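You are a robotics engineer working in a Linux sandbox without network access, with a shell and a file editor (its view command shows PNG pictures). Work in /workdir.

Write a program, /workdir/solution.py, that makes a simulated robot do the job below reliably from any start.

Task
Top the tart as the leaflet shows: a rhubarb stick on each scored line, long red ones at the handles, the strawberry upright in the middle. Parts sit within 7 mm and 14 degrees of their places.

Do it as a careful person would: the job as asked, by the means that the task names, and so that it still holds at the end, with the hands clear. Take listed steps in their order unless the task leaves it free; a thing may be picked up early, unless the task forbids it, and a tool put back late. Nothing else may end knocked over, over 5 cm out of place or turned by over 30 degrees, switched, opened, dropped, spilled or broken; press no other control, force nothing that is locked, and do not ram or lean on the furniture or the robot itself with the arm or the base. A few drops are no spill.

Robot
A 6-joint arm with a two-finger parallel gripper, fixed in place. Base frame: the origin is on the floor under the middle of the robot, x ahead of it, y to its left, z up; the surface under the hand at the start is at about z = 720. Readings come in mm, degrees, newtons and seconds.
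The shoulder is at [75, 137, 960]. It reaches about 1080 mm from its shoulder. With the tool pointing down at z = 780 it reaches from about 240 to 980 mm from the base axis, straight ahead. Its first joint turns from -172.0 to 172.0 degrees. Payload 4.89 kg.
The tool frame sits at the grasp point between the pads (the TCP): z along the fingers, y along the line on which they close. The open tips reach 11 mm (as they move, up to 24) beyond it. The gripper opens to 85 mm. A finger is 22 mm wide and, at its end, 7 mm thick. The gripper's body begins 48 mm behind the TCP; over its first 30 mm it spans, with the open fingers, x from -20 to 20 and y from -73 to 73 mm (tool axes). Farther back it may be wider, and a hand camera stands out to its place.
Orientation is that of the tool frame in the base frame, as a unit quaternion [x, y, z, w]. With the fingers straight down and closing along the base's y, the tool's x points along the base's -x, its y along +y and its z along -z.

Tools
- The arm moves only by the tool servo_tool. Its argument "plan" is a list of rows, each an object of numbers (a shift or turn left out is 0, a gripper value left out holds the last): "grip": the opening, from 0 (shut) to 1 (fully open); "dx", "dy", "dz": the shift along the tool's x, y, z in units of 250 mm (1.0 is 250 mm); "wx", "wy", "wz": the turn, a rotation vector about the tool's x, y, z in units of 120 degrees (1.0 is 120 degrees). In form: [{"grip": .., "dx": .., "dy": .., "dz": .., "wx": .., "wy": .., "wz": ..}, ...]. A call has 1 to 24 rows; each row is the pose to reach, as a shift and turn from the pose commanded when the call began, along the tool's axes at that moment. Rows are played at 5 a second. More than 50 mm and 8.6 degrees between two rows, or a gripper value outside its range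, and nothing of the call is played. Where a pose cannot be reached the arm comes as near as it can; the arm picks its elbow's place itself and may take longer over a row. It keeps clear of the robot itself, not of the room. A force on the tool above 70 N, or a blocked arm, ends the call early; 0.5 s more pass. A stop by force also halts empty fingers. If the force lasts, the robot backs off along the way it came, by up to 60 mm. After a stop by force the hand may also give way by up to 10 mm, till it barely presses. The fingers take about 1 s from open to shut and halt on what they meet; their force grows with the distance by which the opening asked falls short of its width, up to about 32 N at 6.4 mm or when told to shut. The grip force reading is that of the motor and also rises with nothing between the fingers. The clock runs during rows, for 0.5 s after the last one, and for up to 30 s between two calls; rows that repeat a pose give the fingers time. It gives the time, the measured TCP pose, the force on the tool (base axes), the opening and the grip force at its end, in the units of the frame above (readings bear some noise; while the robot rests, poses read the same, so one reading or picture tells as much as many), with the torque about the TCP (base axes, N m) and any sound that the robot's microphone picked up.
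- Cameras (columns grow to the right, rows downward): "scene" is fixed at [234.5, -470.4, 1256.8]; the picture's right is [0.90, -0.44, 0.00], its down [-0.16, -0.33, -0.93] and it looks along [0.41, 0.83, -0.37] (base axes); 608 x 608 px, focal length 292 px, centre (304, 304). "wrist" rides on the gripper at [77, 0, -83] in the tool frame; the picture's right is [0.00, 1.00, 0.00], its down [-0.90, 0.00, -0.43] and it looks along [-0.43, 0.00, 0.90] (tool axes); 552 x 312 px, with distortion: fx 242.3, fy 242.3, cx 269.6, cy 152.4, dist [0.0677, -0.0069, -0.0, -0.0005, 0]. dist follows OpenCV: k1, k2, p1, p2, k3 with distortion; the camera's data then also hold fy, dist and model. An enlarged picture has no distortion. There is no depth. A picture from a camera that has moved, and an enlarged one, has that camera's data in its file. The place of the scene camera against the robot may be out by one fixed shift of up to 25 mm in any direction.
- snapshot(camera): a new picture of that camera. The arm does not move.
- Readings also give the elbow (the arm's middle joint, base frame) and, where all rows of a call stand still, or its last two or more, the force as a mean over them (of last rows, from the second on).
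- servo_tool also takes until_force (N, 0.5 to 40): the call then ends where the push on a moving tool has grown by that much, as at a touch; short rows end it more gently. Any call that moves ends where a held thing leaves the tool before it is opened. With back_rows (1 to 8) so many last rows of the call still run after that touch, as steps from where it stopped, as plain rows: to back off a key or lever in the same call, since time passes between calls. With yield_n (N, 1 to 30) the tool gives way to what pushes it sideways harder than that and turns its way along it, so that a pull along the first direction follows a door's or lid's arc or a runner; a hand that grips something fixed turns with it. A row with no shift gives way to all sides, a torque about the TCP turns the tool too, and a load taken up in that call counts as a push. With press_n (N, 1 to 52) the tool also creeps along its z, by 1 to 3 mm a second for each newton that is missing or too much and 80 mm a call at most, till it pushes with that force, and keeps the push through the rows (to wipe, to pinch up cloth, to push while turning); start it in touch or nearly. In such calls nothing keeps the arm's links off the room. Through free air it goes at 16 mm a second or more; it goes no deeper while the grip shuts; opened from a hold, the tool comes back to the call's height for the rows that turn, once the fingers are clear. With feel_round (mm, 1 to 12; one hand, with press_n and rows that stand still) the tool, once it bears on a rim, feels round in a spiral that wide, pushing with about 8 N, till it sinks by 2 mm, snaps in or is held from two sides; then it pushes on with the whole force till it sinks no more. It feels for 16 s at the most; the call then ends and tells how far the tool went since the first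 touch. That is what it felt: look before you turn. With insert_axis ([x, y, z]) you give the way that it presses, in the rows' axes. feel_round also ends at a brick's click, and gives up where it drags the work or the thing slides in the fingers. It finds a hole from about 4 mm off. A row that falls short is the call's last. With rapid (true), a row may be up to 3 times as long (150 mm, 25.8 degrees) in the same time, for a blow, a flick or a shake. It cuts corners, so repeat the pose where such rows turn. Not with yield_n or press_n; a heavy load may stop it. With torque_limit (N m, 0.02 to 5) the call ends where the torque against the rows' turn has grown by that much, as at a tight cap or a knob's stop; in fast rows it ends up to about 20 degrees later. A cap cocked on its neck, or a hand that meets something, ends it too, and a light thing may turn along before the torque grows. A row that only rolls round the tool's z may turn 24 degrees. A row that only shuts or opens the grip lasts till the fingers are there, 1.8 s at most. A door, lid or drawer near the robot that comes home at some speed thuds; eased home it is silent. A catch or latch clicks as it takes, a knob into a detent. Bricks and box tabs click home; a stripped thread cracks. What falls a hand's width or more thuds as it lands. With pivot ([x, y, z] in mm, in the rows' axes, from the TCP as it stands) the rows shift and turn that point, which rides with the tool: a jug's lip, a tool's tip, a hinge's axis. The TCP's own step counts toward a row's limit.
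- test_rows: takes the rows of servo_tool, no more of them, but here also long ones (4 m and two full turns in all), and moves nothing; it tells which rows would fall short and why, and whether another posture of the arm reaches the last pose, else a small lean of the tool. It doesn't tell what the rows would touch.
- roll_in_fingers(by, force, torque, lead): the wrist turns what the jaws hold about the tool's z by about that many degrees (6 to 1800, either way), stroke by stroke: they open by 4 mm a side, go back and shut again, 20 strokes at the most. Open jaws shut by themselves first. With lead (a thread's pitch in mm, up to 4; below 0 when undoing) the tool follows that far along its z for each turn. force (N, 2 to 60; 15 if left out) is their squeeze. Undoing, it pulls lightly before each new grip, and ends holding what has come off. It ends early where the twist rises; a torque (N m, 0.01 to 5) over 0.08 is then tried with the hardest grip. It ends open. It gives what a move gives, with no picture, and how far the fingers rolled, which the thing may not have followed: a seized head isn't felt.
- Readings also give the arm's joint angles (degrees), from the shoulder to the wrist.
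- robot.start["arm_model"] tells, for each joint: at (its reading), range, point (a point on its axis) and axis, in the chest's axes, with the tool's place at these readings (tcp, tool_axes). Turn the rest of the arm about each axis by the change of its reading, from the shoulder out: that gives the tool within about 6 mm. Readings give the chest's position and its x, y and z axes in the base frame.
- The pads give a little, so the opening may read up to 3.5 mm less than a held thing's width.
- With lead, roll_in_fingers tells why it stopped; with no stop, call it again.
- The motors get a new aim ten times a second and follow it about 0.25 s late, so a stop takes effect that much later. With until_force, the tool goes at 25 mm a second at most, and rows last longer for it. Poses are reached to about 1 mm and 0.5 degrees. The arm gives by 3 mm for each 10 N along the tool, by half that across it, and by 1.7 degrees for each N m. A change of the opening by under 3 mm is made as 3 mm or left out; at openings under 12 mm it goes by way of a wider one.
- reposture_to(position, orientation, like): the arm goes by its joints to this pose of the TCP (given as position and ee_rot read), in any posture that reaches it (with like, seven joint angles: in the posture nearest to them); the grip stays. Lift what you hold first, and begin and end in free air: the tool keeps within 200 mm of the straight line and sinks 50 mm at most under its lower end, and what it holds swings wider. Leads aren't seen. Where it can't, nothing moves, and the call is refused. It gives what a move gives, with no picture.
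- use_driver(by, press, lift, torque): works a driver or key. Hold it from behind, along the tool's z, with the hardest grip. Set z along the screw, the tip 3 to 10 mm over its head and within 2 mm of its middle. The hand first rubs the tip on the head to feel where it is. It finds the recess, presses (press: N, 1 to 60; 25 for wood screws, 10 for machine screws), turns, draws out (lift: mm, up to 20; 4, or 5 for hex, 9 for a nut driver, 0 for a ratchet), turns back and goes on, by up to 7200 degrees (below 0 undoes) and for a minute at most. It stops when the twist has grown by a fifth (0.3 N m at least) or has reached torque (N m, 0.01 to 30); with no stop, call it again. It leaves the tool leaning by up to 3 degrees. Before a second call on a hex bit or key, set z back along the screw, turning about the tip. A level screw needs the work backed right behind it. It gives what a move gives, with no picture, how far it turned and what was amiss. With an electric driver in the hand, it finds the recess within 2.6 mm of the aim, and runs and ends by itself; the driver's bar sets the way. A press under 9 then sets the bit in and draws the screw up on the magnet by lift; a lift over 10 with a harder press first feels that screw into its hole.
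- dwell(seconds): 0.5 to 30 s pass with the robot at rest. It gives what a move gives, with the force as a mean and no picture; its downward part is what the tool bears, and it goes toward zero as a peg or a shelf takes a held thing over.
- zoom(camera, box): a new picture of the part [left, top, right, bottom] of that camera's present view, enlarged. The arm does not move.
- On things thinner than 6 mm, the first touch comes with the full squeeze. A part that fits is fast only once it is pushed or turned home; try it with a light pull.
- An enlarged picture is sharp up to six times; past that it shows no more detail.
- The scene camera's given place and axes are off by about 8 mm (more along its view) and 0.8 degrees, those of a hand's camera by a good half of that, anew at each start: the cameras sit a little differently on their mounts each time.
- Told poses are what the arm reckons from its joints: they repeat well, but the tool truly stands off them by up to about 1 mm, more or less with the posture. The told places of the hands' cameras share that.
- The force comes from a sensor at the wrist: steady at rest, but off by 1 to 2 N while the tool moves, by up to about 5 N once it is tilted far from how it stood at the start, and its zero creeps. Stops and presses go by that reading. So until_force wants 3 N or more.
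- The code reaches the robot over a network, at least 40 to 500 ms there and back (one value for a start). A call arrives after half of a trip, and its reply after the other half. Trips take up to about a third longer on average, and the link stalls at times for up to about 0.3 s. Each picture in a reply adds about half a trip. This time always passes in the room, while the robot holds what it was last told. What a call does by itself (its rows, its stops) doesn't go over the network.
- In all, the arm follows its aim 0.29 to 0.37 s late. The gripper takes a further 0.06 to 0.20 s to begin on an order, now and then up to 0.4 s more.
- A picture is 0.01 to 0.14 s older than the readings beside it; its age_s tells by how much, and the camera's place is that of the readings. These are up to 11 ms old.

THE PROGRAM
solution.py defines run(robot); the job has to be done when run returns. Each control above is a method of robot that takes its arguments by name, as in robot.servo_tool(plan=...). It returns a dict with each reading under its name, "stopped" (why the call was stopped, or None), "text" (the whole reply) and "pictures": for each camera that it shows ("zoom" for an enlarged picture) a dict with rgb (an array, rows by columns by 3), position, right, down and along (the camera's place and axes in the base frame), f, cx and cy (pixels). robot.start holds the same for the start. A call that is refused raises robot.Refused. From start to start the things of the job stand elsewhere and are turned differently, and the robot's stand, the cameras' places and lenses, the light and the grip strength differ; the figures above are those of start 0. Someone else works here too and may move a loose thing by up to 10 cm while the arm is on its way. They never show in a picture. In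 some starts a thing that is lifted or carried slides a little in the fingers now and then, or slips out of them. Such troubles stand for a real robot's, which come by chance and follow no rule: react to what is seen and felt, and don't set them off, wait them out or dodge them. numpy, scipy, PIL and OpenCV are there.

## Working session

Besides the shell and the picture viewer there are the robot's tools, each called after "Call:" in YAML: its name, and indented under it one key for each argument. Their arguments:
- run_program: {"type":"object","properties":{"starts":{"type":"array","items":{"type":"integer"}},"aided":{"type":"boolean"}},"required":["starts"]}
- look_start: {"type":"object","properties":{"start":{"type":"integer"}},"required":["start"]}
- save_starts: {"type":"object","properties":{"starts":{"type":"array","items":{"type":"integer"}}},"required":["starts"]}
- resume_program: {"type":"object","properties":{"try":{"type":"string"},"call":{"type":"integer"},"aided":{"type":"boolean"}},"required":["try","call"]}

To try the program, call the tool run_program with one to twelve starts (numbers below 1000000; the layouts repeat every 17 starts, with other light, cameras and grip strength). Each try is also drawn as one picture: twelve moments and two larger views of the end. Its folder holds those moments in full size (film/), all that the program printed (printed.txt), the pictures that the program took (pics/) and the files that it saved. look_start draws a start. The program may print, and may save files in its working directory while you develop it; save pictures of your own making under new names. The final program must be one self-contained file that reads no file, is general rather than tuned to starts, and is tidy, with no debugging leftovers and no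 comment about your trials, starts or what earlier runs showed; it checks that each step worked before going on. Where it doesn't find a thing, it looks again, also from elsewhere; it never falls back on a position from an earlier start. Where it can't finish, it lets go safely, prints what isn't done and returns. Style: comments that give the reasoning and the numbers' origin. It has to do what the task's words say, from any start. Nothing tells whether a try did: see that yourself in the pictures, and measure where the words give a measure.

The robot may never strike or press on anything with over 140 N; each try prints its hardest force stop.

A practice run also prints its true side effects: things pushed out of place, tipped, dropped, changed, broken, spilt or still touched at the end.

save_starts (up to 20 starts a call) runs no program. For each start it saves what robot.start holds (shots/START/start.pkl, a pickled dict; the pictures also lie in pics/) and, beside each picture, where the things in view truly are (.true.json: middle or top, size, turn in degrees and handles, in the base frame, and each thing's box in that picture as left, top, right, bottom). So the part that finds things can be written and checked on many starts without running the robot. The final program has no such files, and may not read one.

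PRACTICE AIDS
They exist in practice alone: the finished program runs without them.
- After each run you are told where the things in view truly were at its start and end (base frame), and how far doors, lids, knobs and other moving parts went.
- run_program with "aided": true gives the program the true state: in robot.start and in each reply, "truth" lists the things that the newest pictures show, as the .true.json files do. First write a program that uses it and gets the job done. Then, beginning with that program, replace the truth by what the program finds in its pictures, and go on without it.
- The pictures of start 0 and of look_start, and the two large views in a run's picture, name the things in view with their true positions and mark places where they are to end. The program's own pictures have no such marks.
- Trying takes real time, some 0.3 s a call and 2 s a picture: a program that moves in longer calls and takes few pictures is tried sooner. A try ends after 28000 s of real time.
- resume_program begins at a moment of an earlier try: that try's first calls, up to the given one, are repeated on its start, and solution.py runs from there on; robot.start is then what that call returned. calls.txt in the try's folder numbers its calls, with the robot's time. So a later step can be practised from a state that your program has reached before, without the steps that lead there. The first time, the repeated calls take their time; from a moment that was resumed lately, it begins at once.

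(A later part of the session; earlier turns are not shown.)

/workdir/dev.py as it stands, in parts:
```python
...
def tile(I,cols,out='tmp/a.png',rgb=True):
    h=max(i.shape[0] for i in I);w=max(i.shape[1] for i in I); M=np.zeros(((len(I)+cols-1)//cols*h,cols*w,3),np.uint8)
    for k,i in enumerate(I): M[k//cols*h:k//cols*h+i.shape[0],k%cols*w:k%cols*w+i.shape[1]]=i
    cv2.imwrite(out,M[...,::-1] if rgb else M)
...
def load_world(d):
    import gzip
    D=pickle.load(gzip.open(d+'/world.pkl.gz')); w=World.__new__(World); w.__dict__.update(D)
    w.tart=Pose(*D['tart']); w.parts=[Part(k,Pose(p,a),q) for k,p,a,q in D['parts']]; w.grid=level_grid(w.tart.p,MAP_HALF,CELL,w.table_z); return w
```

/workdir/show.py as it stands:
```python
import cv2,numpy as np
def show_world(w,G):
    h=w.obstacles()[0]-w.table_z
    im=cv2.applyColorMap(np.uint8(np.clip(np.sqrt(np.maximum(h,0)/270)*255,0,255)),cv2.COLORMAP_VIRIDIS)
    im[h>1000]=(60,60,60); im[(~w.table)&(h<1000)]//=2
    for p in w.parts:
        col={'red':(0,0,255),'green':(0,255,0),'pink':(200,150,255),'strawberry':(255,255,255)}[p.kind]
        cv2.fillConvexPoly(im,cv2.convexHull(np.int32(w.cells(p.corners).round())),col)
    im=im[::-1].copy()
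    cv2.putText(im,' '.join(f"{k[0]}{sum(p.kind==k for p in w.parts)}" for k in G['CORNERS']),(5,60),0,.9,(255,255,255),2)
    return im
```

```bash
cd /workdir && grep -v "trials" runs/011_start0/log.txt | cut -c1-190 | head -90
```

```text
[45s c27 v13] calibrated [ 0.4 -2.6 -2.8] [0.23, 0.25, -0.69] 0.23 7 6 tart [529.1 445.5 742.1] 135.1
[45s c27 v13] parts {'strawberry': 1, 'pink': 3, 'red': 4, 'green': 3}
[45s c27 v13] slot strawberry 0 try 1 part strawberry [418.8 318.9 734.8] 0.89
[62s c29 v14]   fit strawberry 1 0.96 [419.3 318.  734.6] y-4 p-0 r0 
[64s c31 v15]   fit strawberry 2 0.92 [419.5 317.7 734.6] y-2 p-0 r0 
[64s c31 v15]   plan final 0.0 w 27 47 lean 0 in hand [ 0.   0.  12.3] goal [529.1 445.5 756.6] y-15 p0 r0
[70s c34 v15]   berry 27.3 4.5
[70s c34 v15]   gripped 27.3 4.5 width 27.0 [-0.5, -0.4, 0.5]
[74s c37 v16]   in hand 0.74 [0.2 0.1 0.4] [-0.  -0.2  0. ] 
[79s c38 v16]   touch [ 0.  -0.6 -0.1]
[82s c41 v17]   check strawberry 0 0.91 off [0.6 0. ] 
[82s c41 v17] slot pink 30 try 1 part pink [316.1 488.2 736. ] 0.84
[84s c43 v18]   fit pink 1 0.9 [317.8 485.4 735.9] y8 p-0 r90 | TRUE d[1.2 1.6 0.1] dyaw 0 tilt 0
[87s c45 v19]   fit pink 2 0.88 [317.6 487.3 737. ] y8 p1 r-6 | TRUE d[ 1.4 -0.3 -1. ] dyaw 0 tilt 0
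[87s c45 v19]   plan final 0.2 w 16 28 lean 6 in hand [ 0.   0.  18.5] goal [493.4 455.  750. ] y-15 p0 r0
[94s c47 v19]   gripped 15.2 18.1 width 15.6 [-0.4, -0.6, 0.0]
[97s c50 v20]   in hand 0.58 [ 0.7 -0.   0.1] [-0.   0.1 -0. ] | TRUE d[-1.5 -0.7  0.8] dyaw 0 tilt 5
[102s c51 v20]   touch [0.3 0.6 1.1]
[105s c54 v21]   check pink 30 0.8 off [0.6 0.1] | TRUE d[ 1.1 -0.2  0. ] dyaw -0 tilt 0
[105s c54 v21] slot pink 90 try 1 part pink [241.1 498.3 736. ] 0.86
[107s c56 v22]   fit pink 1 0.9 [241.8 497.4 735.9] y138 p-0 r-90 | TRUE ?
[110s c58 v23]   fit pink 2 0.82 [242.1 497.8 736. ] y139 p-0 r0 | TRUE ?
[110s c58 v23]   plan final 0.5 w 16 28 lean 0 in hand [-3.5  0.  18.5] goal [503.  419.3 750. ] y-135 p0 r0
[116s c60 v23]   gripped 15.2 18.6 width 15.6 [-0.5, -0.8, 0.0]
[122s c63 v24]   in hand 0.68 [ 0.5  0.1 -0. ] [ 0.  -0.2 -0. ] | TRUE ?
[126s c64 v24]   touch [-0.4 -0.5  0.8]
[129s c67 v25]   check pink 90 0.78 off [0.6 0.4] | TRUE ?
[129s c67 v25] slot pink 150 try 1 part pink [285.4 632.7 736. ] 0.9
[132s c69 v26]   fit pink 1 0.92 [285.3 632.3 735.9] y63 p0 r-90 | TRUE ?
[135s c71 v27]   fit pink 2 0.82 [285.9 632.1 736. ] y63 p0 r0 | TRUE ?
[135s c71 v27]   plan final 1.3 w 16 28 lean 10 in hand [-7.   0.  18.5] goal [538.8 409.8 750. ] y105 p0 r0
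[140s c73 v27]   gripped 15.2 18.1 width 15.6 [-1.0, -1.0, 0.5]
[145s c76 v28]   in hand 0.4 [ 0.5 -0.  -0.1] [-0.  -0.1  0. ] | TRUE ?
[149s c77 v28]   touch [-0.2  0.   0.8]
[152s c80 v29]   check pink 150 0.86 off [1.7 0.4] | TRUE ?
[152s c80 v29] search pink
[171s c92 v35] search pink
[196s c104 v41] search pink
[218s c115 v46]   cramped 54
[236s c120 v47] search pink
[258s c132 v53] search pink
[283s c144 v59] search pink
[306s c155 v64]   cramped 54
[323s c160 v65] search pink
[345s c172 v71] search pink
[370s c184 v77] search pink
[392s c195 v82]   cramped 54
[410s c200 v83] search pink
[431s c212 v89] search pink
[457s c224 v95] search pink
[480s c235 v100]   cramped 54
[498s c240 v101] search pink
[519s c252 v107] search pink
[544s c264 v113] search pink
[568s c275 v118]   cramped 54
[586s c280 v119] search pink
[609s c292 v125] search pink
[633s c304 v131] search pink
[653s c315 v136]   cramped 54
[671s c320 v137] search pink
[694s c332 v143] search pink
[719s c344 v149] search pink
[742s c355 v154]   cramped 54
[760s c360 v155] search pink
[782s c372 v161] search pink
[807s c384 v167] search pink
[830s c395 v172]   cramped 54
[849s c400 v173] search pink
[870s c412 v179] search pink
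[894s c424 v185] search pink
[917s c435 v190]   cramped 54
[934s c440 v191] search pink
[955s c452 v197] search pink
[980s c464 v203] search pink
[1003s c475 v208]   cramped 54
[1021s c480 v209] slot red 0 try 1 part red [347.8 564.9 736. ] 0.83
[1028s c482 v210]   fit red 1 0.95 [347.6 563.3 736. ] y53 p0 r-0 | TRUE d[ 1.4 -0.3  0. ] dyaw -1 tilt 0
[1030s c484 v211]   fit red 2 0.65 [348.2 562.8 736. ] y52 p0 r-0 | TRUE d[0.8 0.2 0. ] dyaw -0 tilt 0
[1030s c484 v211]   plan final 0.2 w 18 30 lean 0 in hand [ 0.  -0.  18.4] goal [470.6 503.7 750. ] y135 p0 r0
[1035s c486 v211]   gripped 17.9 19.6 width 18.5 [-0.4, -2.3, 0.4]
[1041s c489 v212]   in hand 0.59 [-0.3  0.1 -0.1] [ 0.  -0.2 -0. ] | TRUE d[-0.4  0.1  0.2] dyaw -0 tilt 0
[1046s c490 v212]   touch [-0.4 -0.   0.6]
[1048s c493 v213]   check red 0 0.8 off [0.8 0.4] | TRUE d[0.1 0.3 0. ] dyaw -1 tilt 0
[1048s c493 v213] slot red 60 try 1 part red [415.6 632.3 736. ] 0.78
[1053s c495 v214]   fit red 1 0.96 [414.8 630.4 736. ] y51 p0 r-0 | TRUE d[ 1.2 -0.4  0. ] dyaw -0 tilt 0
[1055s c497 v215]   fit red 2 0.78 [415.1 630.1 736. ] y51 p0 r-0 | TRUE d[ 0.9 -0.1  0. ] dyaw -0 tilt 0
[1055s c497 v215]   plan final 0.1 w 18 30 lean 0 in hand [ 0.   0.  18.4] goal [449.5 423.9 750. ] y15 p0 r0
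[1061s c499 v215]   gripped 17.9 17.9 width 18.5 [-0.6, -2.0, 0.0]
[1065s c502 v216]   in hand 0.27 [1.9 0.  0. ] [ 0. -0.  0.] | TRUE d[-0.5  0.2 -0.4] dyaw -0 tilt 1
[1070s c503 v216]   touch [0.  1.  0.1]
```

```bash
cd /workdir && sed -n 30,56p runs/011_start13/calls.txt | cut -c1-420; cat dev.py; grep -h berry runs/01*/log.txt | grep -v "fit\|slot\|check\|parts" | head -20
```

```text
30 75.2 s servo_tool
31 75.5 s zoom
32 78.2 s servo_tool
33 78.5 s zoom
34 82.8 s servo_tool
35 84.5 s servo_tool
36 85.9 s servo_tool
37 86.8 s servo_tool
38 88.7 s servo_tool
39 90.4 s servo_tool
40 92.5 s servo_tool
41 92.8 s snapshot
42 96.5 s servo_tool
43 96.9 s zoom
44 99.6 s servo_tool
45 100.0 s zoom
46 104.9 s servo_tool
47 106.6 s servo_tool
48 107.9 s servo_tool
49 109.2 s servo_tool
50 110.6 s servo_tool
51 111.9 s servo_tool
52 113.3 s servo_tool
53 114.8 s servo_tool
54 117.8 s servo_tool
55 118.2 s zoom
56 123.7 s servo_tool
import glob,json,pickle,time,sys,os
for f in sorted(glob.glob('/workdir/src/[0-8]*.py')): exec(compile(open(f).read(),f,'exec'))
def load(f):
    j=json.load(open(f[:-4]+'.json')); j['rgb']=cv2.imread(f)[...,::-1]; return View(j)
np.set_printoptions(precision=2,suppress=True,linewidth=160)
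from show import show_world
def load_run(d):
    M=pickle.load(open(d+'/views.pkl','rb')); fs=[f for f in sorted(glob.glob(d+'/pics/*.png')) if not os.path.basename(f).startswith('000')]
    fs.sort(key=lambda f:int(os.path.basename(f).split('_')[0]))
    assert len(fs)==len(M),(len(fs),len(M))
    V=[]
    for m,f in zip(M,fs):
        v=View(dict(m['meta'],rgb=cv2.imread(f)[...,::-1]),m['fingers'],m['fix'],m['cast']); v.truth=m['truth']; v.tool=Pose(*m['pose']); v.opening=m['opening']; v.file=f; V.append(v)
    return V
def draw(v,kind,pose,col=(0,255,255),im=None):
    im=v.rgb.copy() if im is None else im
    cv2.polylines(im,[np.round(silhouette(v,kind,pose)[1]*16).astype('i4')],True,col,1,cv2.LINE_AA,4); return im
def tile(I,cols,out='tmp/a.png',rgb=True):
    h=max(i.shape[0] for i in I);w=max(i.shape[1] for i in I); M=np.zeros(((len(I)+cols-1)//cols*h,cols*w,3),np.uint8)
    for k,i in enumerate(I): M[k//cols*h:k//cols*h+i.shape[0],k%cols*w:k%cols*w+i.shape[1]]=i
    cv2.imwrite(out,M[...,::-1] if rgb else M)
def desc(p): return f"{p.p.round(1)} yaw {bearing(p.axes[:,0]):.1f} pitch {np.degrees(np.arcsin(p.axes[2,0])):.1f} roll {np.degrees(np.arctan2(p.axes[2,1],p.axes[2,2])):.0f}"
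def kind_of(n): return next((k for k in CORNERS if k in n),None)
def things(t): return t['things'] if isinstance(t,dict) else (t or [])
def log(*a): print(*a)
_desc=lambda p: f"{p.p.round(1)} y{bearing(p.axes[:,0]):.0f} p{np.degrees(np.arcsin(np.clip(p.axes[2,0],-1,1))):.0f} r{np.degrees(np.arctan2(p.axes[2,1],p.axes[2,2])):.0f}"
def _distinct(T):
    out = []
    for t in T:
        if all(angle_between(t[2].axes[:, 2], o[2].axes[:, 2]) > 12 for o in out): out.append(t)
    return out
def load_world(d):
    import gzip
    D=pickle.load(gzip.open(d+'/world.pkl.gz')); w=World.__new__(World); w.__dict__.update(D)
    w.tart=Pose(*D['tart']); w.parts=[Part(k,Pose(p,a),q) for k,p,a,q in D['parts']]; w.grid=level_grid(w.tart.p,MAP_HALF,CELL,w.table_z); return w
[70s c34 v15]   berry 27.3 4.5
[76s c36 v16]   berry 27.3 3.1
[86s c36 v16]   berry 24.9 28.4
[108s c48 v19]   berry 26.0 0.1
[111s c50 v19]   berry 25.3 0.6
[113s c52 v19]   berry 24.9 1.5
[73s c36 v16]   berry 26.0 0.0
[75s c38 v16]   berry 25.2 0.1
[77s c40 v16]   berry 24.0 0.0
[81s c44 v17] search strawberry
[97s c53 v20]   berry 27.6 2.4
[75s c36 v16]   berry 27.2 3.4
[76s c36 v16]   berry 27.3 2.8
```

```bash
cd /workdir && cat > t1.py <<'E'
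from dev import *
import sys
w=load_world(sys.argv[1]); show_world(w,globals())
E
python3 t1.py runs/011_start0; ls -t tmp | head -3
```

```text
a.png
b.png
s2.png
```

View /workdir/tmp/a.png

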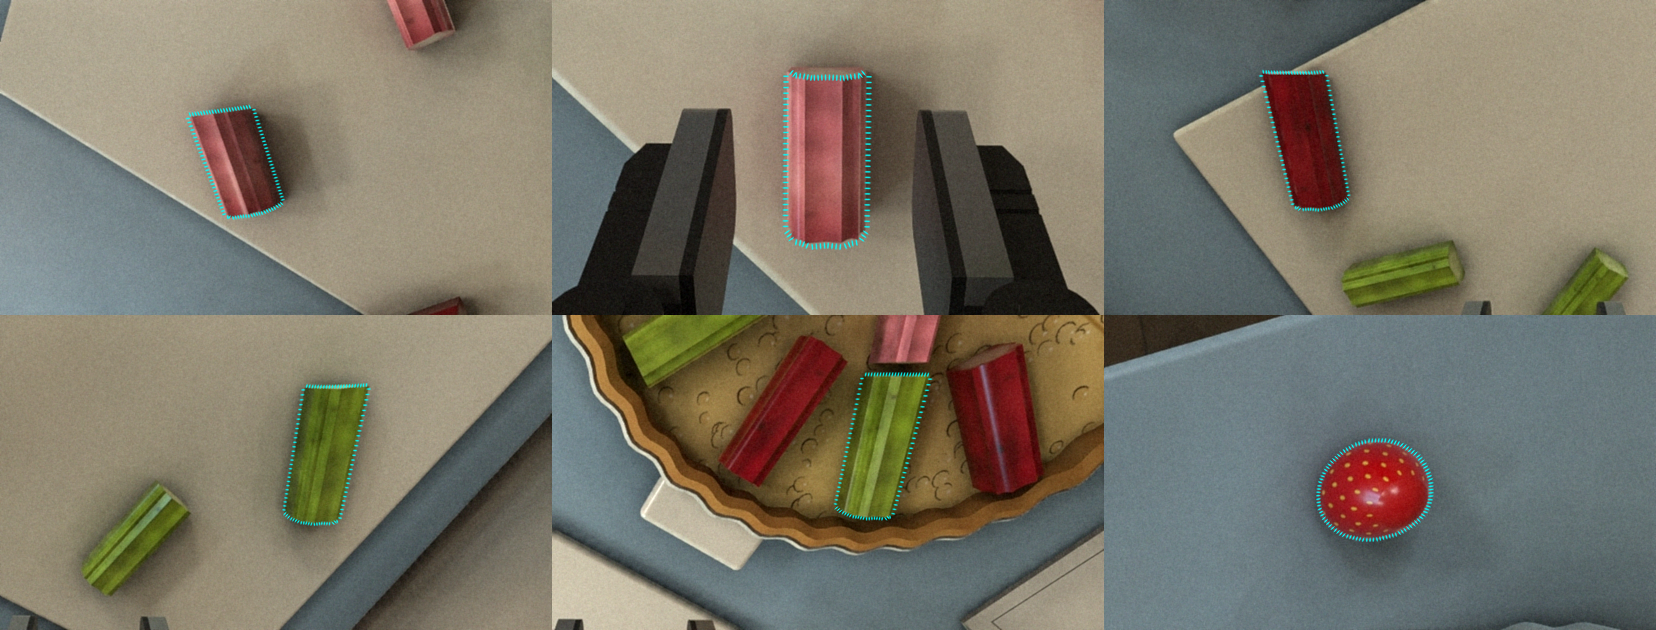

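```bash
cd /workdir && cat show.py t_world.py; grep -v trials runs/011_start15/log.txt | head -24 | cut -c1-200;  grep -v trials runs/011_start11/log.txt | head -16 | cut -c1-200
```

```text
import cv2,numpy as np
def show_world(w,G):
    h=w.obstacles()[0]-w.table_z
    im=cv2.applyColorMap(np.uint8(np.clip(np.sqrt(np.maximum(h,0)/270)*255,0,255)),cv2.COLORMAP_VIRIDIS)
    im[h>1000]=(60,60,60); im[(~w.table)&(h<1000)]//=2
    for p in w.parts:
        col={'red':(0,0,255),'green':(0,255,0),'pink':(200,150,255),'strawberry':(255,255,255)}[p.kind]
        cv2.fillConvexPoly(im,cv2.convexHull(np.int32(w.cells(p.corners).round())),col)
    im=im[::-1].copy()
    cv2.putText(im,' '.join(f"{k[0]}{sum(p.kind==k for p in w.parts)}" for k in G['CORNERS']),(5,60),0,.9,(255,255,255),2)
    return im
exec(open('dev.py').read())
O=[]
for d in sys.argv[1:]:
    V=load_run(d); S=[v for v in V if v.opening<5]; C=[v for v in V if v.opening>80][:6]
    c=tart_candidates(S[0],742,S[0].position,400)[0]; cast=V[-1].cast
    fix,z,rms=calibrate(C,c); c[2]=z
    tart=read_scored_lines(C[0].corrected(fix,cast),c)
    t=time.time(); w=World([v.corrected(fix,cast) for v in S],tart,np.array([60,0,0])+ring(300,0)); print(d,tart.p,bearing(tart.axes[:,0]),w.facing(bearing(c)),time.time()-t)
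    T={tuple(t['centre']):t for v in V for t in things(v.truth) if kind_of(t['name'])}
    E=[]
    for t in T.values():
        p=min(w.parts,key=lambda p:np.linalg.norm(p.pose.p-t['centre'])); e=np.linalg.norm(p.pose.p-t['centre']); E.append(e); p.hit=1
        if e>5 or p.kind!=kind_of(t['name']): print('  ',t['name'],t['centre'],t.get('tilt'),'->',p.kind,round(e,1),round(p.quality,2))
    print('  truths',len(T),'median err',np.median(E).round(1),'minq',min(p.quality for p in w.parts),'extra',[(p.kind,p.pose.p.round().tolist(),round(p.quality,2)) for p in w.parts if not hasattr(p,'hit')])
    O.append(cv2.resize(show_world(w,globals()),None,fx=.8,fy=.8,interpolation=cv2.INTER_AREA))
tile(O,3,rgb=False)
[47s c29 v14] calibrated [-4.9  2.5  1.8] [-0.35, -0.01, 0.73] 0.2 8 6 tart [ 516.6 -459.2  741.8] 44.9
[47s c29 v14] parts {'strawberry': 1, 'pink': 6, 'red': 6, 'green': 6}
[47s c29 v14] slot strawberry 0 try 1 part strawberry [ 318.8 -419.7  734.5] 0.91
[64s c31 v15]   fit strawberry 1 0.95 [ 319.  -419.7  734.3] y-1 p0 r0 
[66s c33 v16]   fit strawberry 2 0.48 [ 319.  -419.7  734.3] y-2 p0 r0 
[66s c33 v16]   plan final 0.0 w 27 47 lean 0 in hand [ 0.   0.  12.3] goal [ 516.6 -459.2  756.3] y-15 p0 r0
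[73s c36 v16]   berry 26.0 0.0
[75s c38 v16]   berry 25.2 0.1
[77s c40 v16]   berry 24.0 0.0
[77s c40 v16]   gripped 24.0 0.0 width 27.0 [0.4, -0.2, 0.0]
[81s c44 v17] search strawberry
[85s c46 v18] slot strawberry 0 try 3 part strawberry [ 367.9 -498.2  734.5] 0.92
[88s c48 v19]   fit strawberry 1 0.93 [ 368.6 -498.5  734.3] y-4 p-0 r0 
[90s c50 v20]   fit strawberry 2 0.95 [ 368.6 -498.6  734.3] y-3 p-0 r0 
[90s c50 v20]   plan final 0.0 w 27 47 lean 0 in hand [ 0.   0.  12.3] goal [ 516.6 -459.2  756.3] y-15 p0 r0
[97s c53 v20]   berry 27.6 2.4
[97s c53 v20]   gripped 27.6 2.4 width 27.0 [0.4, -0.2, 0.2]
[100s c56 v21]   in hand 0.74 [1.  0.1 0.3] [ 0.  -0.2 -0. ] 
[105s c57 v21]   touch [ 0.  -0.1  0.5]
[108s c60 v22]   check strawberry 0 0.89 off [1.1 0. ] 
[108s c60 v22] slot pink 30 try 1 part pink [ 644.8 -286.9  735.7] 0.8
[111s c62 v23]   fit pink 1 0.92 [ 643.4 -286.4  735.6] y150 p-0 r90 | TRUE ?
[117s c63 v23]   cramped 12
[120s c65 v24]   fit pink 2 0.8 [ 642.1 -288.5  735.6] y150 p-0 r-90 | TRUE ?
[50s c29 v14] calibrated [ 6.6  0.3 -4.7] [0.33, -0.02, -0.47] 0.14 8 6 tart [495.4 480.5 742. ] 135.2
[50s c29 v14] parts {'strawberry': 1, 'pink': 6, 'red': 6, 'green': 6}
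[50s c29 v14] slot strawberry 0 try 1 part strawberry [325.9 401.5 734.7] 0.87
[67s c31 v15]   fit strawberry 1 0.98 [326.4 399.2 734.5] y3 p0 r-0 
[69s c33 v16]   fit strawberry 2 0.88 [325.7 399.5 734.5] y6 p-0 r0 
[69s c33 v16]   plan final 0.0 w 27 47 lean 0 in hand [ 0.   0.  12.3] goal [495.4 480.5 756.5] y15 p0 r0
[76s c36 v16]   berry 27.3 3.1
[76s c36 v16]   gripped 27.3 3.1 width 27.0 [0.0, -0.2, 0.5]
[80s c39 v17]   in hand 0.78 [-0.   0.2  0.5] [-0.  -0.2 -0. ] 
[85s c40 v17]   touch [ 0.1 -0.3 -0.6]
[88s c43 v18]   check strawberry 0 0.88 off [0.4 0. ] 
[88s c43 v18] slot pink 30 try 1 part pink [595.5 284.6 735.9] 0.87
[92s c45 v19]   fit pink 1 0.91 [596.5 284.7 735.8] y10 p0 r90 | TRUE d[-0.5  0.3  0.2] dyaw -0 tilt 0
[96s c47 v20]   fit pink 2 0.74 [596.1 284.7 735.9] y8 p-0 r0 | TRUE d[-0.1  0.3  0.1] dyaw 2 tilt 0
[102s c49 v21]   fit pink 3 0.76 [596.1 284.5 735.9] y10 p0 r0 | TRUE d[-0.1  0.5  0.1] dyaw 0 tilt 0
[102s c49 v21]   plan final 0.1 w 16 28 lean 0 in hand [-0.   0.  18.5] goal [459.7 489.9 749.9] y-15 p0 r0
```

```bash
cd /workdir && cat > t1.py <<'E'
from dev import *
import sys
O=[]
for d in sys.argv[1:]:
    w=load_world(d); O.append(cv2.resize(show_world(w,globals()),None,fx=.65,fy=.65,interpolation=cv2.INTER_AREA))
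tile(O,3,rgb=False)
E
python3 t1.py runs/011_start0 runs/011_start11 runs/011_start15
cat > solution.py <<'E'
def run(robot):
    print(robot.start['opening'], robot.start['grip_force'], robot.start['position'])
    def g(mm, n=2):
        r = robot.servo_tool(plan=[{'grip': mm/85}]*n)
        print('ask', mm, '->', r['opening'], r['grip_force'], r['force'], r['clock'], r['stopped'], '|', r['text'][:120].replace('\n',' / '))
    g(29.3); g(26.0); g(26.0); g(40)
E
```

```text
(no output)
```

Call:
resume_program:
  try: "011_start13"
  call: 34

```text
start 13: the program ran to its end; ended at 89 s after 4 calls; force stops 0; side effects: tart berry broken; picture: runs/012_start13/film.png
truly, at the start (base frame, mm): long red rhubarb stick middle [386.0, 812.0, 736.0], turned 50.0 degrees; long green rhubarb stick middle [120.0, 776.0, 734.0], turned -110.0 degrees; long red rhubarb stick middle [469.0, 344.0, 736.0], turned -18.0 degrees; long green rhubarb stick middle [316.0, 825.0, 736.0], turned 35.0 degrees; long red rhubarb stick middle [347.0, 910.0, 732.0], turned 16.0 degrees; long green rhubarb stick middle [689.0, 343.0, 736.0], turned -50.0 degrees; long red rhubarb stick middle [656.0, 406.0, 736.0], turned -166.0 degrees; long green rhubarb stick middle [147.0, 839.0, 727.0], turned -135.0 degrees; long red rhubarb stick middle [590.0, 258.0, 736.0], turned 53.0 degrees; long green rhubarb stick middle [544.0, 319.0, 736.0], turned 54.0 degrees; long red rhubarb stick middle [286.0, 718.0, 736.0], turned 51.0 degrees; long green rhubarb stick middle [730.0, 487.0, 733.0], turned -17.0 degrees; short pink rhubarb stick middle [312.0, 650.0, 728.0], turned -124.0 degrees; short pink rhubarb stick middle [576.0, 395.0, 736.0], turned -167.0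 degrees; short pink rhubarb stick middle [679.0, 530.0, 735.0], turned -11.0 degrees; short pink rhubarb stick middle [741.0, 417.0, 736.0], turned 134.0 degrees
truly, at the end (base frame, mm): long red rhubarb stick middle [386.0, 812.0, 736.0], turned 50.0 degrees; long green rhubarb stick middle [120.0, 776.0, 734.0], turned -110.0 degrees; long green rhubarb stick middle [316.0, 825.0, 736.0], turned 35.0 degrees; long red rhubarb stick middle [347.0, 910.0, 732.0], turned 16.0 degrees; long green rhubarb stick middle [689.0, 343.0, 736.0], turned -50.0 degrees; long red rhubarb stick middle [656.0, 406.0, 736.0], turned -166.0 degrees; long green rhubarb stick middle [147.0, 839.0, 727.0], turned -135.0 degrees; long red rhubarb stick middle [590.0, 258.0, 736.0], turned 53.0 degrees; long green rhubarb stick middle [544.0, 319.0, 736.0], turned 54.0 degrees; long red rhubarb stick middle [286.0, 718.0, 736.0], turned 51.0 degrees; long green rhubarb stick middle [730.0, 487.0, 733.0], turned -17.0 degrees; short pink rhubarb stick middle [312.0, 650.0, 728.0], turned -124.0 degrees; short pink rhubarb stick middle [576.0, 395.0, 736.0], turned -167.0 degrees; short pink rhubarb stick middle [679.0, 530.0, 735.0], turned -11.0 degrees; short pink rhubarb stick middle [741.0, 417.0, 736.0], turned 134.0 degrees; short pink rhubarb stick middle [255.0, 777.0, 736.0], turned -113.0 degrees
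47.3 0.1 [388.2, 365.5, 746.6]
ask 29.3 -> 29.3 0.0 [-0.1, 0.1, 0.5] 84.5 None | clock: 84.5 / position: [388.2, 365.5, 746.7] / ee_rot: [-0.259, 0.966, 0.0, 0.0] / force: [-0.1, 0.1, 0.5] / mean force: [-0.15
ask 26.0 -> 24.9 28.7 [-0.3, 0.5, 1.2] 85.8 None | clock: 85.8 / position: [388.1, 365.5, 746.9] / ee_rot: [-0.259, 0.966, 0.0, 0.0] / force: [-0.3, 0.5, 1.2] / mean force: [-0.19
ask 26.0 -> 25.5 0.2 [-0.1, 0.1, 0.3] 86.7 stopped in row 1: the held thing left the tool; the commanded pose is now the measured one | clock: 86.7 / position: [388.1, 365.5, 746.9] / ee_rot: [-0.259, 0.966, 0.0, 0.0] / force: [-0.1, 0.1, 0.3] / mean force: [-0.12
ask 40 -> 40.5 0.2 [-0.2, 0.5, 0.3] 88.4 None | clock: 88.4 / position: [388.1, 365.5, 746.9] / ee_rot: [-0.259, 0.966, 0.0, 0.0] / force: [-0.2, 0.5, 0.3] / mean force: [-0.19
```

View /workdir/tmp/a.png

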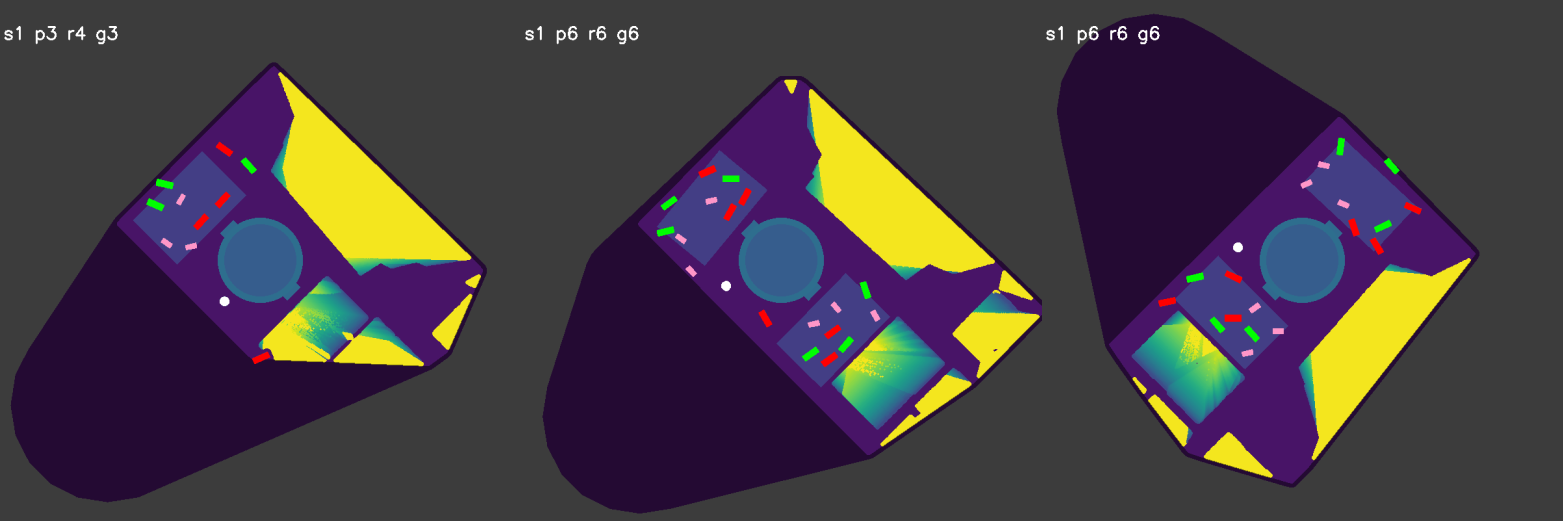

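```bash
cd /workdir && cat > solution.py <<'E'
def run(robot):
    def g(mm, n=2, say=True):
        r = robot.servo_tool(plan=[{'grip': mm/85}]*n)
        if say: print('ask', mm, '->', r['opening'], r['grip_force'], r['clock'], (r['stopped'] or '')[:30])
        return r
    for a in (29, 28.5, 28, 27.6, 27.3, 27, 26.7, 26.4, 26.1, 25.8):
        g(a+4, say=False); r=g(a)
        r=robot.dwell(seconds=2); print('     after 2 s', r['opening'], r['grip_force'])
        if r['grip_force']>10 or r['opening']<26: break
    g(40)
E
```

```text
(no output)
```

Call:
resume_program:
  try: "011_start13"
  call: 34

```text
start 13: the program ran to its end; ended at 141 s after 31 calls; force stops 0; side effects: none; picture: runs/013_start13/film.png
truly, at the start (base frame, mm): long red rhubarb stick middle [386.0, 812.0, 736.0], turned 50.0 degrees; long green rhubarb stick middle [120.0, 776.0, 734.0], turned -110.0 degrees; long red rhubarb stick middle [469.0, 344.0, 736.0], turned -18.0 degrees; long green rhubarb stick middle [316.0, 825.0, 736.0], turned 35.0 degrees; long red rhubarb stick middle [347.0, 910.0, 732.0], turned 16.0 degrees; long green rhubarb stick middle [689.0, 343.0, 736.0], turned -50.0 degrees; long red rhubarb stick middle [656.0, 406.0, 736.0], turned -166.0 degrees; long green rhubarb stick middle [147.0, 839.0, 727.0], turned -135.0 degrees; long red rhubarb stick middle [590.0, 258.0, 736.0], turned 53.0 degrees; long green rhubarb stick middle [544.0, 319.0, 736.0], turned 54.0 degrees; long red rhubarb stick middle [286.0, 718.0, 736.0], turned 51.0 degrees; long green rhubarb stick middle [730.0, 487.0, 733.0], turned -17.0 degrees; short pink rhubarb stick middle [312.0, 650.0, 728.0], turned -124.0 degrees; short pink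 rhubarb stick middle [576.0, 395.0, 736.0], turned -167.0 degrees; short pink rhubarb stick middle [679.0, 530.0, 735.0], turned -11.0 degrees; short pink rhubarb stick middle [741.0, 417.0, 736.0], turned 134.0 degrees
truly, at the end (base frame, mm): long red rhubarb stick middle [386.0, 812.0, 736.0], turned 50.0 degrees; long green rhubarb stick middle [120.0, 776.0, 734.0], turned -110.0 degrees; long green rhubarb stick middle [316.0, 825.0, 736.0], turned 35.0 degrees; long red rhubarb stick middle [347.0, 910.0, 732.0], turned 16.0 degrees; long green rhubarb stick middle [689.0, 343.0, 736.0], turned -50.0 degrees; long red rhubarb stick middle [656.0, 406.0, 736.0], turned -166.0 degrees; long green rhubarb stick middle [147.0, 839.0, 727.0], turned -135.0 degrees; long red rhubarb stick middle [590.0, 258.0, 736.0], turned 53.0 degrees; long green rhubarb stick middle [544.0, 319.0, 736.0], turned 54.0 degrees; long red rhubarb stick middle [286.0, 718.0, 736.0], turned 51.0 degrees; long green rhubarb stick middle [730.0, 487.0, 733.0], turned -17.0 degrees; short pink rhubarb stick middle [312.0, 650.0, 728.0], turned -124.0 degrees; short pink rhubarb stick middle [576.0, 395.0, 736.0], turned -167.0 degrees; short pink rhubarb stick middle [679.0, 530.0, 735.0], turned -11.0 degrees; short pink rhubarb stick middle [741.0, 417.0, 736.0], turned 134.0 degrees; short pink rhubarb stick middle [255.0, 777.0, 736.0], turned -113.0 degrees
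ask 29 -> 29.3 0.1 86.0 
     after 2 s 29.3 0.2
ask 28.5 -> 27.9 0.0 91.6 
     after 2 s 27.9 0.0
ask 28 -> 27.9 0.1 97.3 
     after 2 s 27.9 0.0
ask 27.6 -> 27.9 0.0 103.0 
     after 2 s 27.9 0.0
ask 27.3 -> 27.5 1.4 108.5 
     after 2 s 27.5 0.6
ask 27 -> 27.5 0.6 114.2 
     after 2 s 27.5 0.8
ask 26.7 -> 27.3 1.7 119.8 
     after 2 s 27.3 1.4
ask 26.4 -> 27.3 2.5 125.3 
     after 2 s 27.3 2.3
ask 26.1 -> 26.8 2.7 130.8 
     after 2 s 26.8 3.1
ask 25.8 -> 26.8 3.3 136.3 
     after 2 s 26.8 3.3
ask 40 -> 39.6 0.0 141.0
```

```bash
cd /workdir && cat > solution.py <<'E'
def run(robot):
    def g(mm, n=2):
        r = robot.servo_tool(plan=[{'grip': mm/85}]*n)
        return r
    for seq in ([47,26.5],[47,26.0],[47,30,26.0],[47,29.6,26.3],[47,29.3,26.0],[47,29.3,26.0],[47,29.3,26.0],[47,29.0,25.7],[47,25.5],[47,25.0],[47,24.5],[47,24],[47,23.5],[47,23]):
        R=[g(a) for a in seq]; r=R[-1]
        print(seq, [(x['opening'],x['grip_force']) for x in R[1:]], (r['stopped'] or '')[:30])
        if r['grip_force']>12: break
    g(40)
E
```

```text
(no output)
```

Call:
resume_program:
  try: "011_start13"
  call: 34

```text
start 13: the program ran to its end; ended at 142 s after 35 calls; force stops 0; side effects: tart berry broken; picture: runs/014_start13/film.png
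truly, at the start (base frame, mm): long red rhubarb stick middle [386.0, 812.0, 736.0], turned 50.0 degrees; long green rhubarb stick middle [120.0, 776.0, 734.0], turned -110.0 degrees; long red rhubarb stick middle [469.0, 344.0, 736.0], turned -18.0 degrees; long green rhubarb stick middle [316.0, 825.0, 736.0], turned 35.0 degrees; long red rhubarb stick middle [347.0, 910.0, 732.0], turned 16.0 degrees; long green rhubarb stick middle [689.0, 343.0, 736.0], turned -50.0 degrees; long red rhubarb stick middle [656.0, 406.0, 736.0], turned -166.0 degrees; long green rhubarb stick middle [147.0, 839.0, 727.0], turned -135.0 degrees; long red rhubarb stick middle [590.0, 258.0, 736.0], turned 53.0 degrees; long green rhubarb stick middle [544.0, 319.0, 736.0], turned 54.0 degrees; long red rhubarb stick middle [286.0, 718.0, 736.0], turned 51.0 degrees; long green rhubarb stick middle [730.0, 487.0, 733.0], turned -17.0 degrees; short pink rhubarb stick middle [312.0, 650.0, 728.0], turned -124.0 degrees; short pink rhubarb stick middle [576.0, 395.0, 736.0], turned -167.0 degrees; short pink rhubarb stick middle [679.0, 530.0, 735.0], turned -11.0 degrees; short pink rhubarb stick middle [741.0, 417.0, 736.0], turned 134.0 degrees
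truly, at the end (base frame, mm): long red rhubarb stick middle [386.0, 812.0, 736.0], turned 50.0 degrees; long green rhubarb stick middle [120.0, 776.0, 734.0], turned -110.0 degrees; long green rhubarb stick middle [316.0, 825.0, 736.0], turned 35.0 degrees; long red rhubarb stick middle [347.0, 910.0, 732.0], turned 16.0 degrees; long green rhubarb stick middle [689.0, 343.0, 736.0], turned -50.0 degrees; long red rhubarb stick middle [656.0, 406.0, 736.0], turned -166.0 degrees; long green rhubarb stick middle [147.0, 839.0, 727.0], turned -135.0 degrees; long red rhubarb stick middle [590.0, 258.0, 736.0], turned 53.0 degrees; long green rhubarb stick middle [544.0, 319.0, 736.0], turned 54.0 degrees; long red rhubarb stick middle [286.0, 718.0, 736.0], turned 51.0 degrees; long green rhubarb stick middle [730.0, 487.0, 733.0], turned -17.0 degrees; short pink rhubarb stick middle [312.0, 650.0, 728.0], turned -124.0 degrees; short pink rhubarb stick middle [576.0, 395.0, 736.0], turned -167.0 degrees; short pink rhubarb stick middle [679.0, 530.0, 735.0], turned -11.0 degrees; short pink rhubarb stick middle [741.0, 417.0, 736.0], turned 134.0 degrees; short pink rhubarb stick middle [255.0, 777.0, 736.0], turned -113.0 degrees
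[47, 26.5] [(26.8, 0.1)] stopped in row 2: the held thi
[47, 26.0] [(26.0, 0.2)] 
[47, 30, 26.0] [(29.9, 0.0), (26.0, 0.1)] 
[47, 29.6, 26.3] [(29.9, 0.0), (26.0, 0.1)] 
[47, 29.3, 26.0] [(28.8, 0.0), (26.0, 0.0)] 
[47, 29.3, 26.0] [(28.8, 0.1), (26.0, 0.0)] 
[47, 29.3, 26.0] [(29.3, 0.0), (26.0, 0.1)] 
[47, 29.0, 25.7] [(29.3, 0.1), (26.0, 0.0)] 
[47, 25.5] [(26.0, 0.1)] 
[47, 25.0] [(25.5, 0.9)] 
[47, 24.5] [(25.3, 1.6)] 
[47, 24] [(24.9, 2.8)] 
[47, 23.5] [(24.0, 2.6)] stopped in row 2: the held thi
[47, 23] [(23.5, 2.7)]
```

```bash
cd /workdir && grep -h -A12 '"strawberry' shots/13/pics/*scene*.true.json | tr -d ' \n' | cut -c1-300; echo; cat > solution.py <<'E'
def run(robot):
    def g(mm, n=2):
        r = robot.servo_tool(plan=[{'grip': mm/85}]*n)
        return r
    a=27.8; out=[]
    while a>23:
        g(a+4); r=g(a); out.append((round(a,1), r['opening'], r['grip_force']))
        if r['grip_force']>12 or r['stopped']: break
        a-=0.3
    print(out, r['stopped'])
    g(40)
E
grep -n "berry" runs/011_start{3,4}/log.txt | grep -v "fit\|slot\|check\|parts"
```

```text
runs/011_start3/log.txt:9:[75s c36 v16]   berry 27.2 3.4
runs/011_start4/log.txt:9:[76s c36 v16]   berry 27.3 2.8
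```

Call:
resume_program:
  try: "011_start13"
  call: 34

```text
start 13: the program ran to its end; ended at 130 s after 33 calls; force stops 0; side effects: tart berry broken; picture: runs/015_start13/film.png
truly, at the start (base frame, mm): long red rhubarb stick middle [386.0, 812.0, 736.0], turned 50.0 degrees; long green rhubarb stick middle [120.0, 776.0, 734.0], turned -110.0 degrees; long red rhubarb stick middle [469.0, 344.0, 736.0], turned -18.0 degrees; long green rhubarb stick middle [316.0, 825.0, 736.0], turned 35.0 degrees; long red rhubarb stick middle [347.0, 910.0, 732.0], turned 16.0 degrees; long green rhubarb stick middle [689.0, 343.0, 736.0], turned -50.0 degrees; long red rhubarb stick middle [656.0, 406.0, 736.0], turned -166.0 degrees; long green rhubarb stick middle [147.0, 839.0, 727.0], turned -135.0 degrees; long red rhubarb stick middle [590.0, 258.0, 736.0], turned 53.0 degrees; long green rhubarb stick middle [544.0, 319.0, 736.0], turned 54.0 degrees; long red rhubarb stick middle [286.0, 718.0, 736.0], turned 51.0 degrees; long green rhubarb stick middle [730.0, 487.0, 733.0], turned -17.0 degrees; short pink rhubarb stick middle [312.0, 650.0, 728.0], turned -124.0 degrees; short pink rhubarb stick middle [576.0, 395.0, 736.0], turned -167.0 degrees; short pink rhubarb stick middle [679.0, 530.0, 735.0], turned -11.0 degrees; short pink rhubarb stick middle [741.0, 417.0, 736.0], turned 134.0 degrees
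truly, at the end (base frame, mm): long red rhubarb stick middle [386.0, 812.0, 736.0], turned 50.0 degrees; long green rhubarb stick middle [120.0, 776.0, 734.0], turned -110.0 degrees; long green rhubarb stick middle [316.0, 825.0, 736.0], turned 35.0 degrees; long red rhubarb stick middle [347.0, 910.0, 732.0], turned 16.0 degrees; long green rhubarb stick middle [689.0, 343.0, 736.0], turned -50.0 degrees; long red rhubarb stick middle [656.0, 406.0, 736.0], turned -166.0 degrees; long green rhubarb stick middle [147.0, 839.0, 727.0], turned -135.0 degrees; long red rhubarb stick middle [590.0, 258.0, 736.0], turned 53.0 degrees; long green rhubarb stick middle [544.0, 319.0, 736.0], turned 54.0 degrees; long red rhubarb stick middle [286.0, 718.0, 736.0], turned 51.0 degrees; long green rhubarb stick middle [730.0, 487.0, 733.0], turned -17.0 degrees; short pink rhubarb stick middle [312.0, 650.0, 728.0], turned -124.0 degrees; short pink rhubarb stick middle [576.0, 395.0, 736.0], turned -167.0 degrees; short pink rhubarb stick middle [679.0, 530.0, 735.0], turned -11.0 degrees; short pink rhubarb stick middle [741.0, 417.0, 736.0], turned 134.0 degrees; short pink rhubarb stick middle [255.0, 777.0, 736.0], turned -113.0 degrees
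[(27.8, 27.9, 0.1), (27.5, 27.9, 0.2), (27.2, 27.5, 1.0), (26.9, 27.5, 1.1), (26.6, 27.3, 1.2), (26.3, 27.3, 2.6), (26.0, 26.8, 3.3), (25.7, 26.8, 3.0), (25.4, 22.9, 0.1), (25.1, 25.5, 0.0), (24.8, 24.9, 0.8), (24.5, 25.3, 0.9), (24.2, 24.9, 2.1), (23.9, 24.4, 2.4), (23.6, 24.4, 2.7), (23.3, 24.4, 3.2)] None
```

Call:
resume_program:
  try: "011_start0"
  call: 32

```text
start 0: the program ran to its end; ended at 107 s after 33 calls; force stops 0; side effects: none; picture: runs/016_start0/film.png
truly, at the start (base frame, mm): long red rhubarb stick middle [416.0, 630.0, 736.0], turned 51.0 degrees; long green rhubarb stick middle [210.0, 614.0, 736.0], turned 162.0 degrees; long red rhubarb stick middle [532.0, 148.0, 733.0], turned 32.0 degrees; long green rhubarb stick middle [496.0, 735.0, 728.0], turned 134.0 degrees; long red rhubarb stick middle [420.0, 785.0, 728.0], turned -34.0 degrees; long green rhubarb stick middle [737.0, 173.0, 736.0], turned 78.0 degrees; long red rhubarb stick middle [703.0, 212.0, 736.0], turned -137.0 degrees; long green rhubarb stick middle [238.0, 675.0, 734.0], turned -22.0 degrees; long red rhubarb stick middle [615.0, 46.0, 728.0], turned 143.0 degrees; long green rhubarb stick middle [637.0, 159.0, 736.0], turned -141.0 degrees; long red rhubarb stick middle [349.0, 563.0, 736.0], turned 52.0 degrees; long green rhubarb stick middle [793.0, 283.0, 736.0], turned -22.0 degrees; short pink rhubarb stick middle [319.0, 487.0, 736.0], turned -172.0 degrees; short pink rhubarb stick middle [640.0, 250.0, 736.0], turned 85.0 degrees; short pink rhubarb stick middle [732.0, 332.0, 736.0], turned 72.0 degrees; short pink rhubarb stick middle [791.0, 220.0, 736.0], turned -37.0 degrees
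truly, at the end (base frame, mm): long red rhubarb stick middle [416.0, 630.0, 736.0], turned 51.0 degrees; long green rhubarb stick middle [210.0, 614.0, 736.0], turned 162.0 degrees; long red rhubarb stick middle [532.0, 148.0, 733.0], turned 32.0 degrees; long green rhubarb stick middle [737.0, 173.0, 736.0], turned 78.0 degrees; long red rhubarb stick middle [703.0, 212.0, 736.0], turned -137.0 degrees; long green rhubarb stick middle [238.0, 675.0, 734.0], turned -22.0 degrees; long red rhubarb stick middle [615.0, 46.0, 728.0], turned 143.0 degrees; long green rhubarb stick middle [637.0, 159.0, 736.0], turned -141.0 degrees; long red rhubarb stick middle [349.0, 563.0, 736.0], turned 52.0 degrees; long green rhubarb stick middle [793.0, 283.0, 736.0], turned -22.0 degrees; short pink rhubarb stick middle [319.0, 487.0, 736.0], turned -172.0 degrees; short pink rhubarb stick middle [640.0, 250.0, 736.0], turned 85.0 degrees; short pink rhubarb stick middle [732.0, 332.0, 736.0], turned 72.0 degrees; short pink rhubarb stick middle [791.0, 220.0, 736.0], turned -37.0 degrees; short pink rhubarb stick middle [287.0, 632.0, 736.0], turned -117.0 degrees; short pink rhubarb stick middle [243.0, 498.0, 736.0], turned -42.0 degrees
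[(27.8, 28.5, 0.3), (27.5, 28.1, 1.8), (27.2, 28.1, 0.9), (26.9, 27.7, 1.8), (26.6, 27.7, 2.1), (26.3, 27.7, 2.9), (26.0, 27.3, 2.6), (25.7, 27.3, 3.9), (25.4, 27.3, 3.6), (25.1, 26.9, 5.3), (24.8, 26.9, 6.0), (24.5, 26.9, 5.9), (24.2, 26.9, 8.0), (23.9, 26.5, 8.1), (23.6, 26.5, 10.3), (23.3, 26.5, 9.8)] None
```

```bash
cd /workdir && cat > solution.py <<'E'
def run(robot):
    def g(mm, n=2):
        r = robot.servo_tool(plan=[{'grip': mm/85}]*n)
        return r
    p=robot.start['position']; dz = -3 if p[0]<400 else 1.3
    r=robot.servo_tool(plan=[{'dz': dz/250}]*2); print(p, r['position'], r['force'])
    a=27.2; out=[]
    while a>23:
        g(a+4); r=g(a); out.append((round(a,1), r['opening'], r['grip_force'], r['force'][2]))
        if r['grip_force']>12 or r['stopped'] or r['opening']<25.6: break
        a-=0.4
    print(out, r['stopped'])
    g(40)
E
```

```text
(no output)
```

Call:
resume_program:
  try: "011_start13"
  call: 34

```text
start 13: the program ran to its end; ended at 117 s after 24 calls; force stops 0; side effects: none; picture: runs/017_start13/film.png
truly, at the start (base frame, mm): long red rhubarb stick middle [386.0, 812.0, 736.0], turned 50.0 degrees; long green rhubarb stick middle [120.0, 776.0, 734.0], turned -110.0 degrees; long red rhubarb stick middle [469.0, 344.0, 736.0], turned -18.0 degrees; long green rhubarb stick middle [316.0, 825.0, 736.0], turned 35.0 degrees; long red rhubarb stick middle [347.0, 910.0, 732.0], turned 16.0 degrees; long green rhubarb stick middle [689.0, 343.0, 736.0], turned -50.0 degrees; long red rhubarb stick middle [656.0, 406.0, 736.0], turned -166.0 degrees; long green rhubarb stick middle [147.0, 839.0, 727.0], turned -135.0 degrees; long red rhubarb stick middle [590.0, 258.0, 736.0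], turned 53.0 degrees; long green rhubarb stick middle [544.0, 319.0, 736.0], turned 54.0 degrees; long red rhubarb stick middle [286.0, 718.0, 736.0], turned 51.0 degrees; long green rhubarb stick middle [730.0, 487.0, 733.0], turned -17.0 degrees; short pink rhubarb stick middle [312.0, 650.0, 728.0], turned -124.0 degrees; short pink rhubarb stick middle [576.0, 395.0, 736.0], turned -167.0 degrees; short pink rhubarb stick middle [679.0, 530.0, 735.0], turned -11.0 degrees; short pink rhubarb stick middle [741.0, 417.0, 736.0], turned 134.0 degrees
truly, at the end (base frame, mm): long red rhubarb stick middle [386.0, 812.0, 736.0], turned 50.0 degrees; long green rhubarb stick middle [120.0, 776.0, 734.0], turned -110.0 degrees; long green rhubarb stick middle [316.0, 825.0, 736.0], turned 35.0 degrees; long red rhubarb stick middle [347.0, 910.0, 732.0], turned 16.0 degrees; long green rhubarb stick middle [689.0, 343.0, 736.0], turned -50.0 degrees; long red rhubarb stick middle [656.0, 406.0, 736.0], turned -166.0 degrees; long green rhubarb stick middle [147.0, 839.0, 727.0], turned -135.0 degrees; long red rhubarb stick middle [590.0, 258.0, 736.0], turned 53.0 degrees; long green rhubarb stick middle [544.0, 319.0, 736.0], turned 54.0 degrees; long red rhubarb stick middle [286.0, 718.0, 736.0], turned 51.0 degrees; long green rhubarb stick middle [730.0, 487.0, 733.0], turned -17.0 degrees; short pink rhubarb stick middle [312.0, 650.0, 728.0], turned -124.0 degrees; short pink rhubarb stick middle [576.0, 395.0, 736.0], turned -167.0 degrees; short pink rhubarb stick middle [679.0, 530.0, 735.0], turned -11.0 degrees; short pink rhubarb stick middle [741.0, 417.0, 736.0], turned 134.0 degrees; short pink rhubarb stick middle [255.0, 777.0, 736.0], turned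 -113.0 degrees
[388.2, 365.5, 746.6] [388.2, 365.5, 749.7] [0.1, 0.2, 0.0]
[(27.2, 27.5, 1.5, 0.0), (26.8, 27.3, 1.8, 0.3), (26.4, 27.3, 2.8, -0.1), (26.0, 26.8, 3.6, 0.0), (25.6, 26.4, 5.5, 0.4), (25.2, 26.8, 4.3, -0.2), (24.8, 26.4, 6.0, 0.3), (24.4, 26.4, 6.7, -0.2), (24.0, 26.0, 8.8, -0.1), (23.6, 26.0, 9.0, 0.0), (23.2, 26.0, 9.5, 0.2)] None
```

Call:
resume_program:
  try: "011_start0"
  call: 32

```text
start 0: the program ran to its end; ended at 80 s after 10 calls; force stops 0; side effects: none; picture: runs/018_start0/film.png
truly, at the start (base frame, mm): long red rhubarb stick middle [416.0, 630.0, 736.0], turned 51.0 degrees; long green rhubarb stick middle [210.0, 614.0, 736.0], turned 162.0 degrees; long red rhubarb stick middle [532.0, 148.0, 733.0], turned 32.0 degrees; long green rhubarb stick middle [496.0, 735.0, 728.0], turned 134.0 degrees; long red rhubarb stick middle [420.0, 785.0, 728.0], turned -34.0 degrees; long green rhubarb stick middle [737.0, 173.0, 736.0], turned 78.0 degrees; long red rhubarb stick middle [703.0, 212.0, 736.0], turned -137.0 degrees; long green rhubarb stick middle [238.0, 675.0, 734.0], turned -22.0 degrees; long red rhubarb stick middle [615.0, 46.0, 728.0], turned 143.0 degrees; long green rhubarb stick middle [637.0, 159.0, 736.0], turned -141.0 degrees; long red rhubarb stick middle [349.0, 563.0, 736.0], turned 52.0 degrees; long green rhubarb stick middle [793.0, 283.0, 736.0], turned -22.0 degrees; short pink rhubarb stick middle [319.0, 487.0, 736.0], turned -172.0 degrees; short pink rhubarb stick middle [640.0, 250.0, 736.0], turned 85.0 degrees; short pink rhubarb stick middle [732.0, 332.0, 736.0], turned 72.0 degrees; short pink rhubarb stick middle [791.0, 220.0, 736.0], turned -37.0 degrees
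truly, at the end (base frame, mm): long red rhubarb stick middle [416.0, 630.0, 736.0], turned 51.0 degrees; long green rhubarb stick middle [210.0, 614.0, 736.0], turned 162.0 degrees; long red rhubarb stick middle [532.0, 148.0, 733.0], turned 32.0 degrees; long green rhubarb stick middle [737.0, 173.0, 736.0], turned 78.0 degrees; long red rhubarb stick middle [703.0, 212.0, 736.0], turned -137.0 degrees; long green rhubarb stick middle [238.0, 675.0, 734.0], turned -22.0 degrees; long red rhubarb stick middle [615.0, 46.0, 728.0], turned 143.0 degrees; long green rhubarb stick middle [637.0, 159.0, 736.0], turned -141.0 degrees; long red rhubarb stick middle [349.0, 563.0, 736.0], turned 52.0 degrees; long green rhubarb stick middle [793.0, 283.0, 736.0], turned -22.0 degrees; short pink rhubarb stick middle [319.0, 487.0, 736.0], turned -172.0 degrees; short pink rhubarb stick middle [640.0, 250.0, 736.0], turned 85.0 degrees; short pink rhubarb stick middle [732.0, 332.0, 736.0], turned 72.0 degrees; short pink rhubarb stick middle [791.0, 220.0, 736.0], turned -37.0 degrees; short pink rhubarb stick middle [287.0, 632.0, 736.0], turned -117.0 degrees; short pink rhubarb stick middle [243.0, 498.0, 736.0], turned -42.0 degrees
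[419.1, 317.7, 746.7] [419.0, 317.7, 745.9] [-0.1, -0.3, 0.7]
[(27.2, 27.7, 1.3, 0.5), (26.8, 27.7, 2.4, 0.6), (26.4, 27.7, 3.0, 0.7), (26.0, 26.9, 6.7, 1.0)] stopped in row 2: the held thing left the tool; the commanded pose is now the measured one
```

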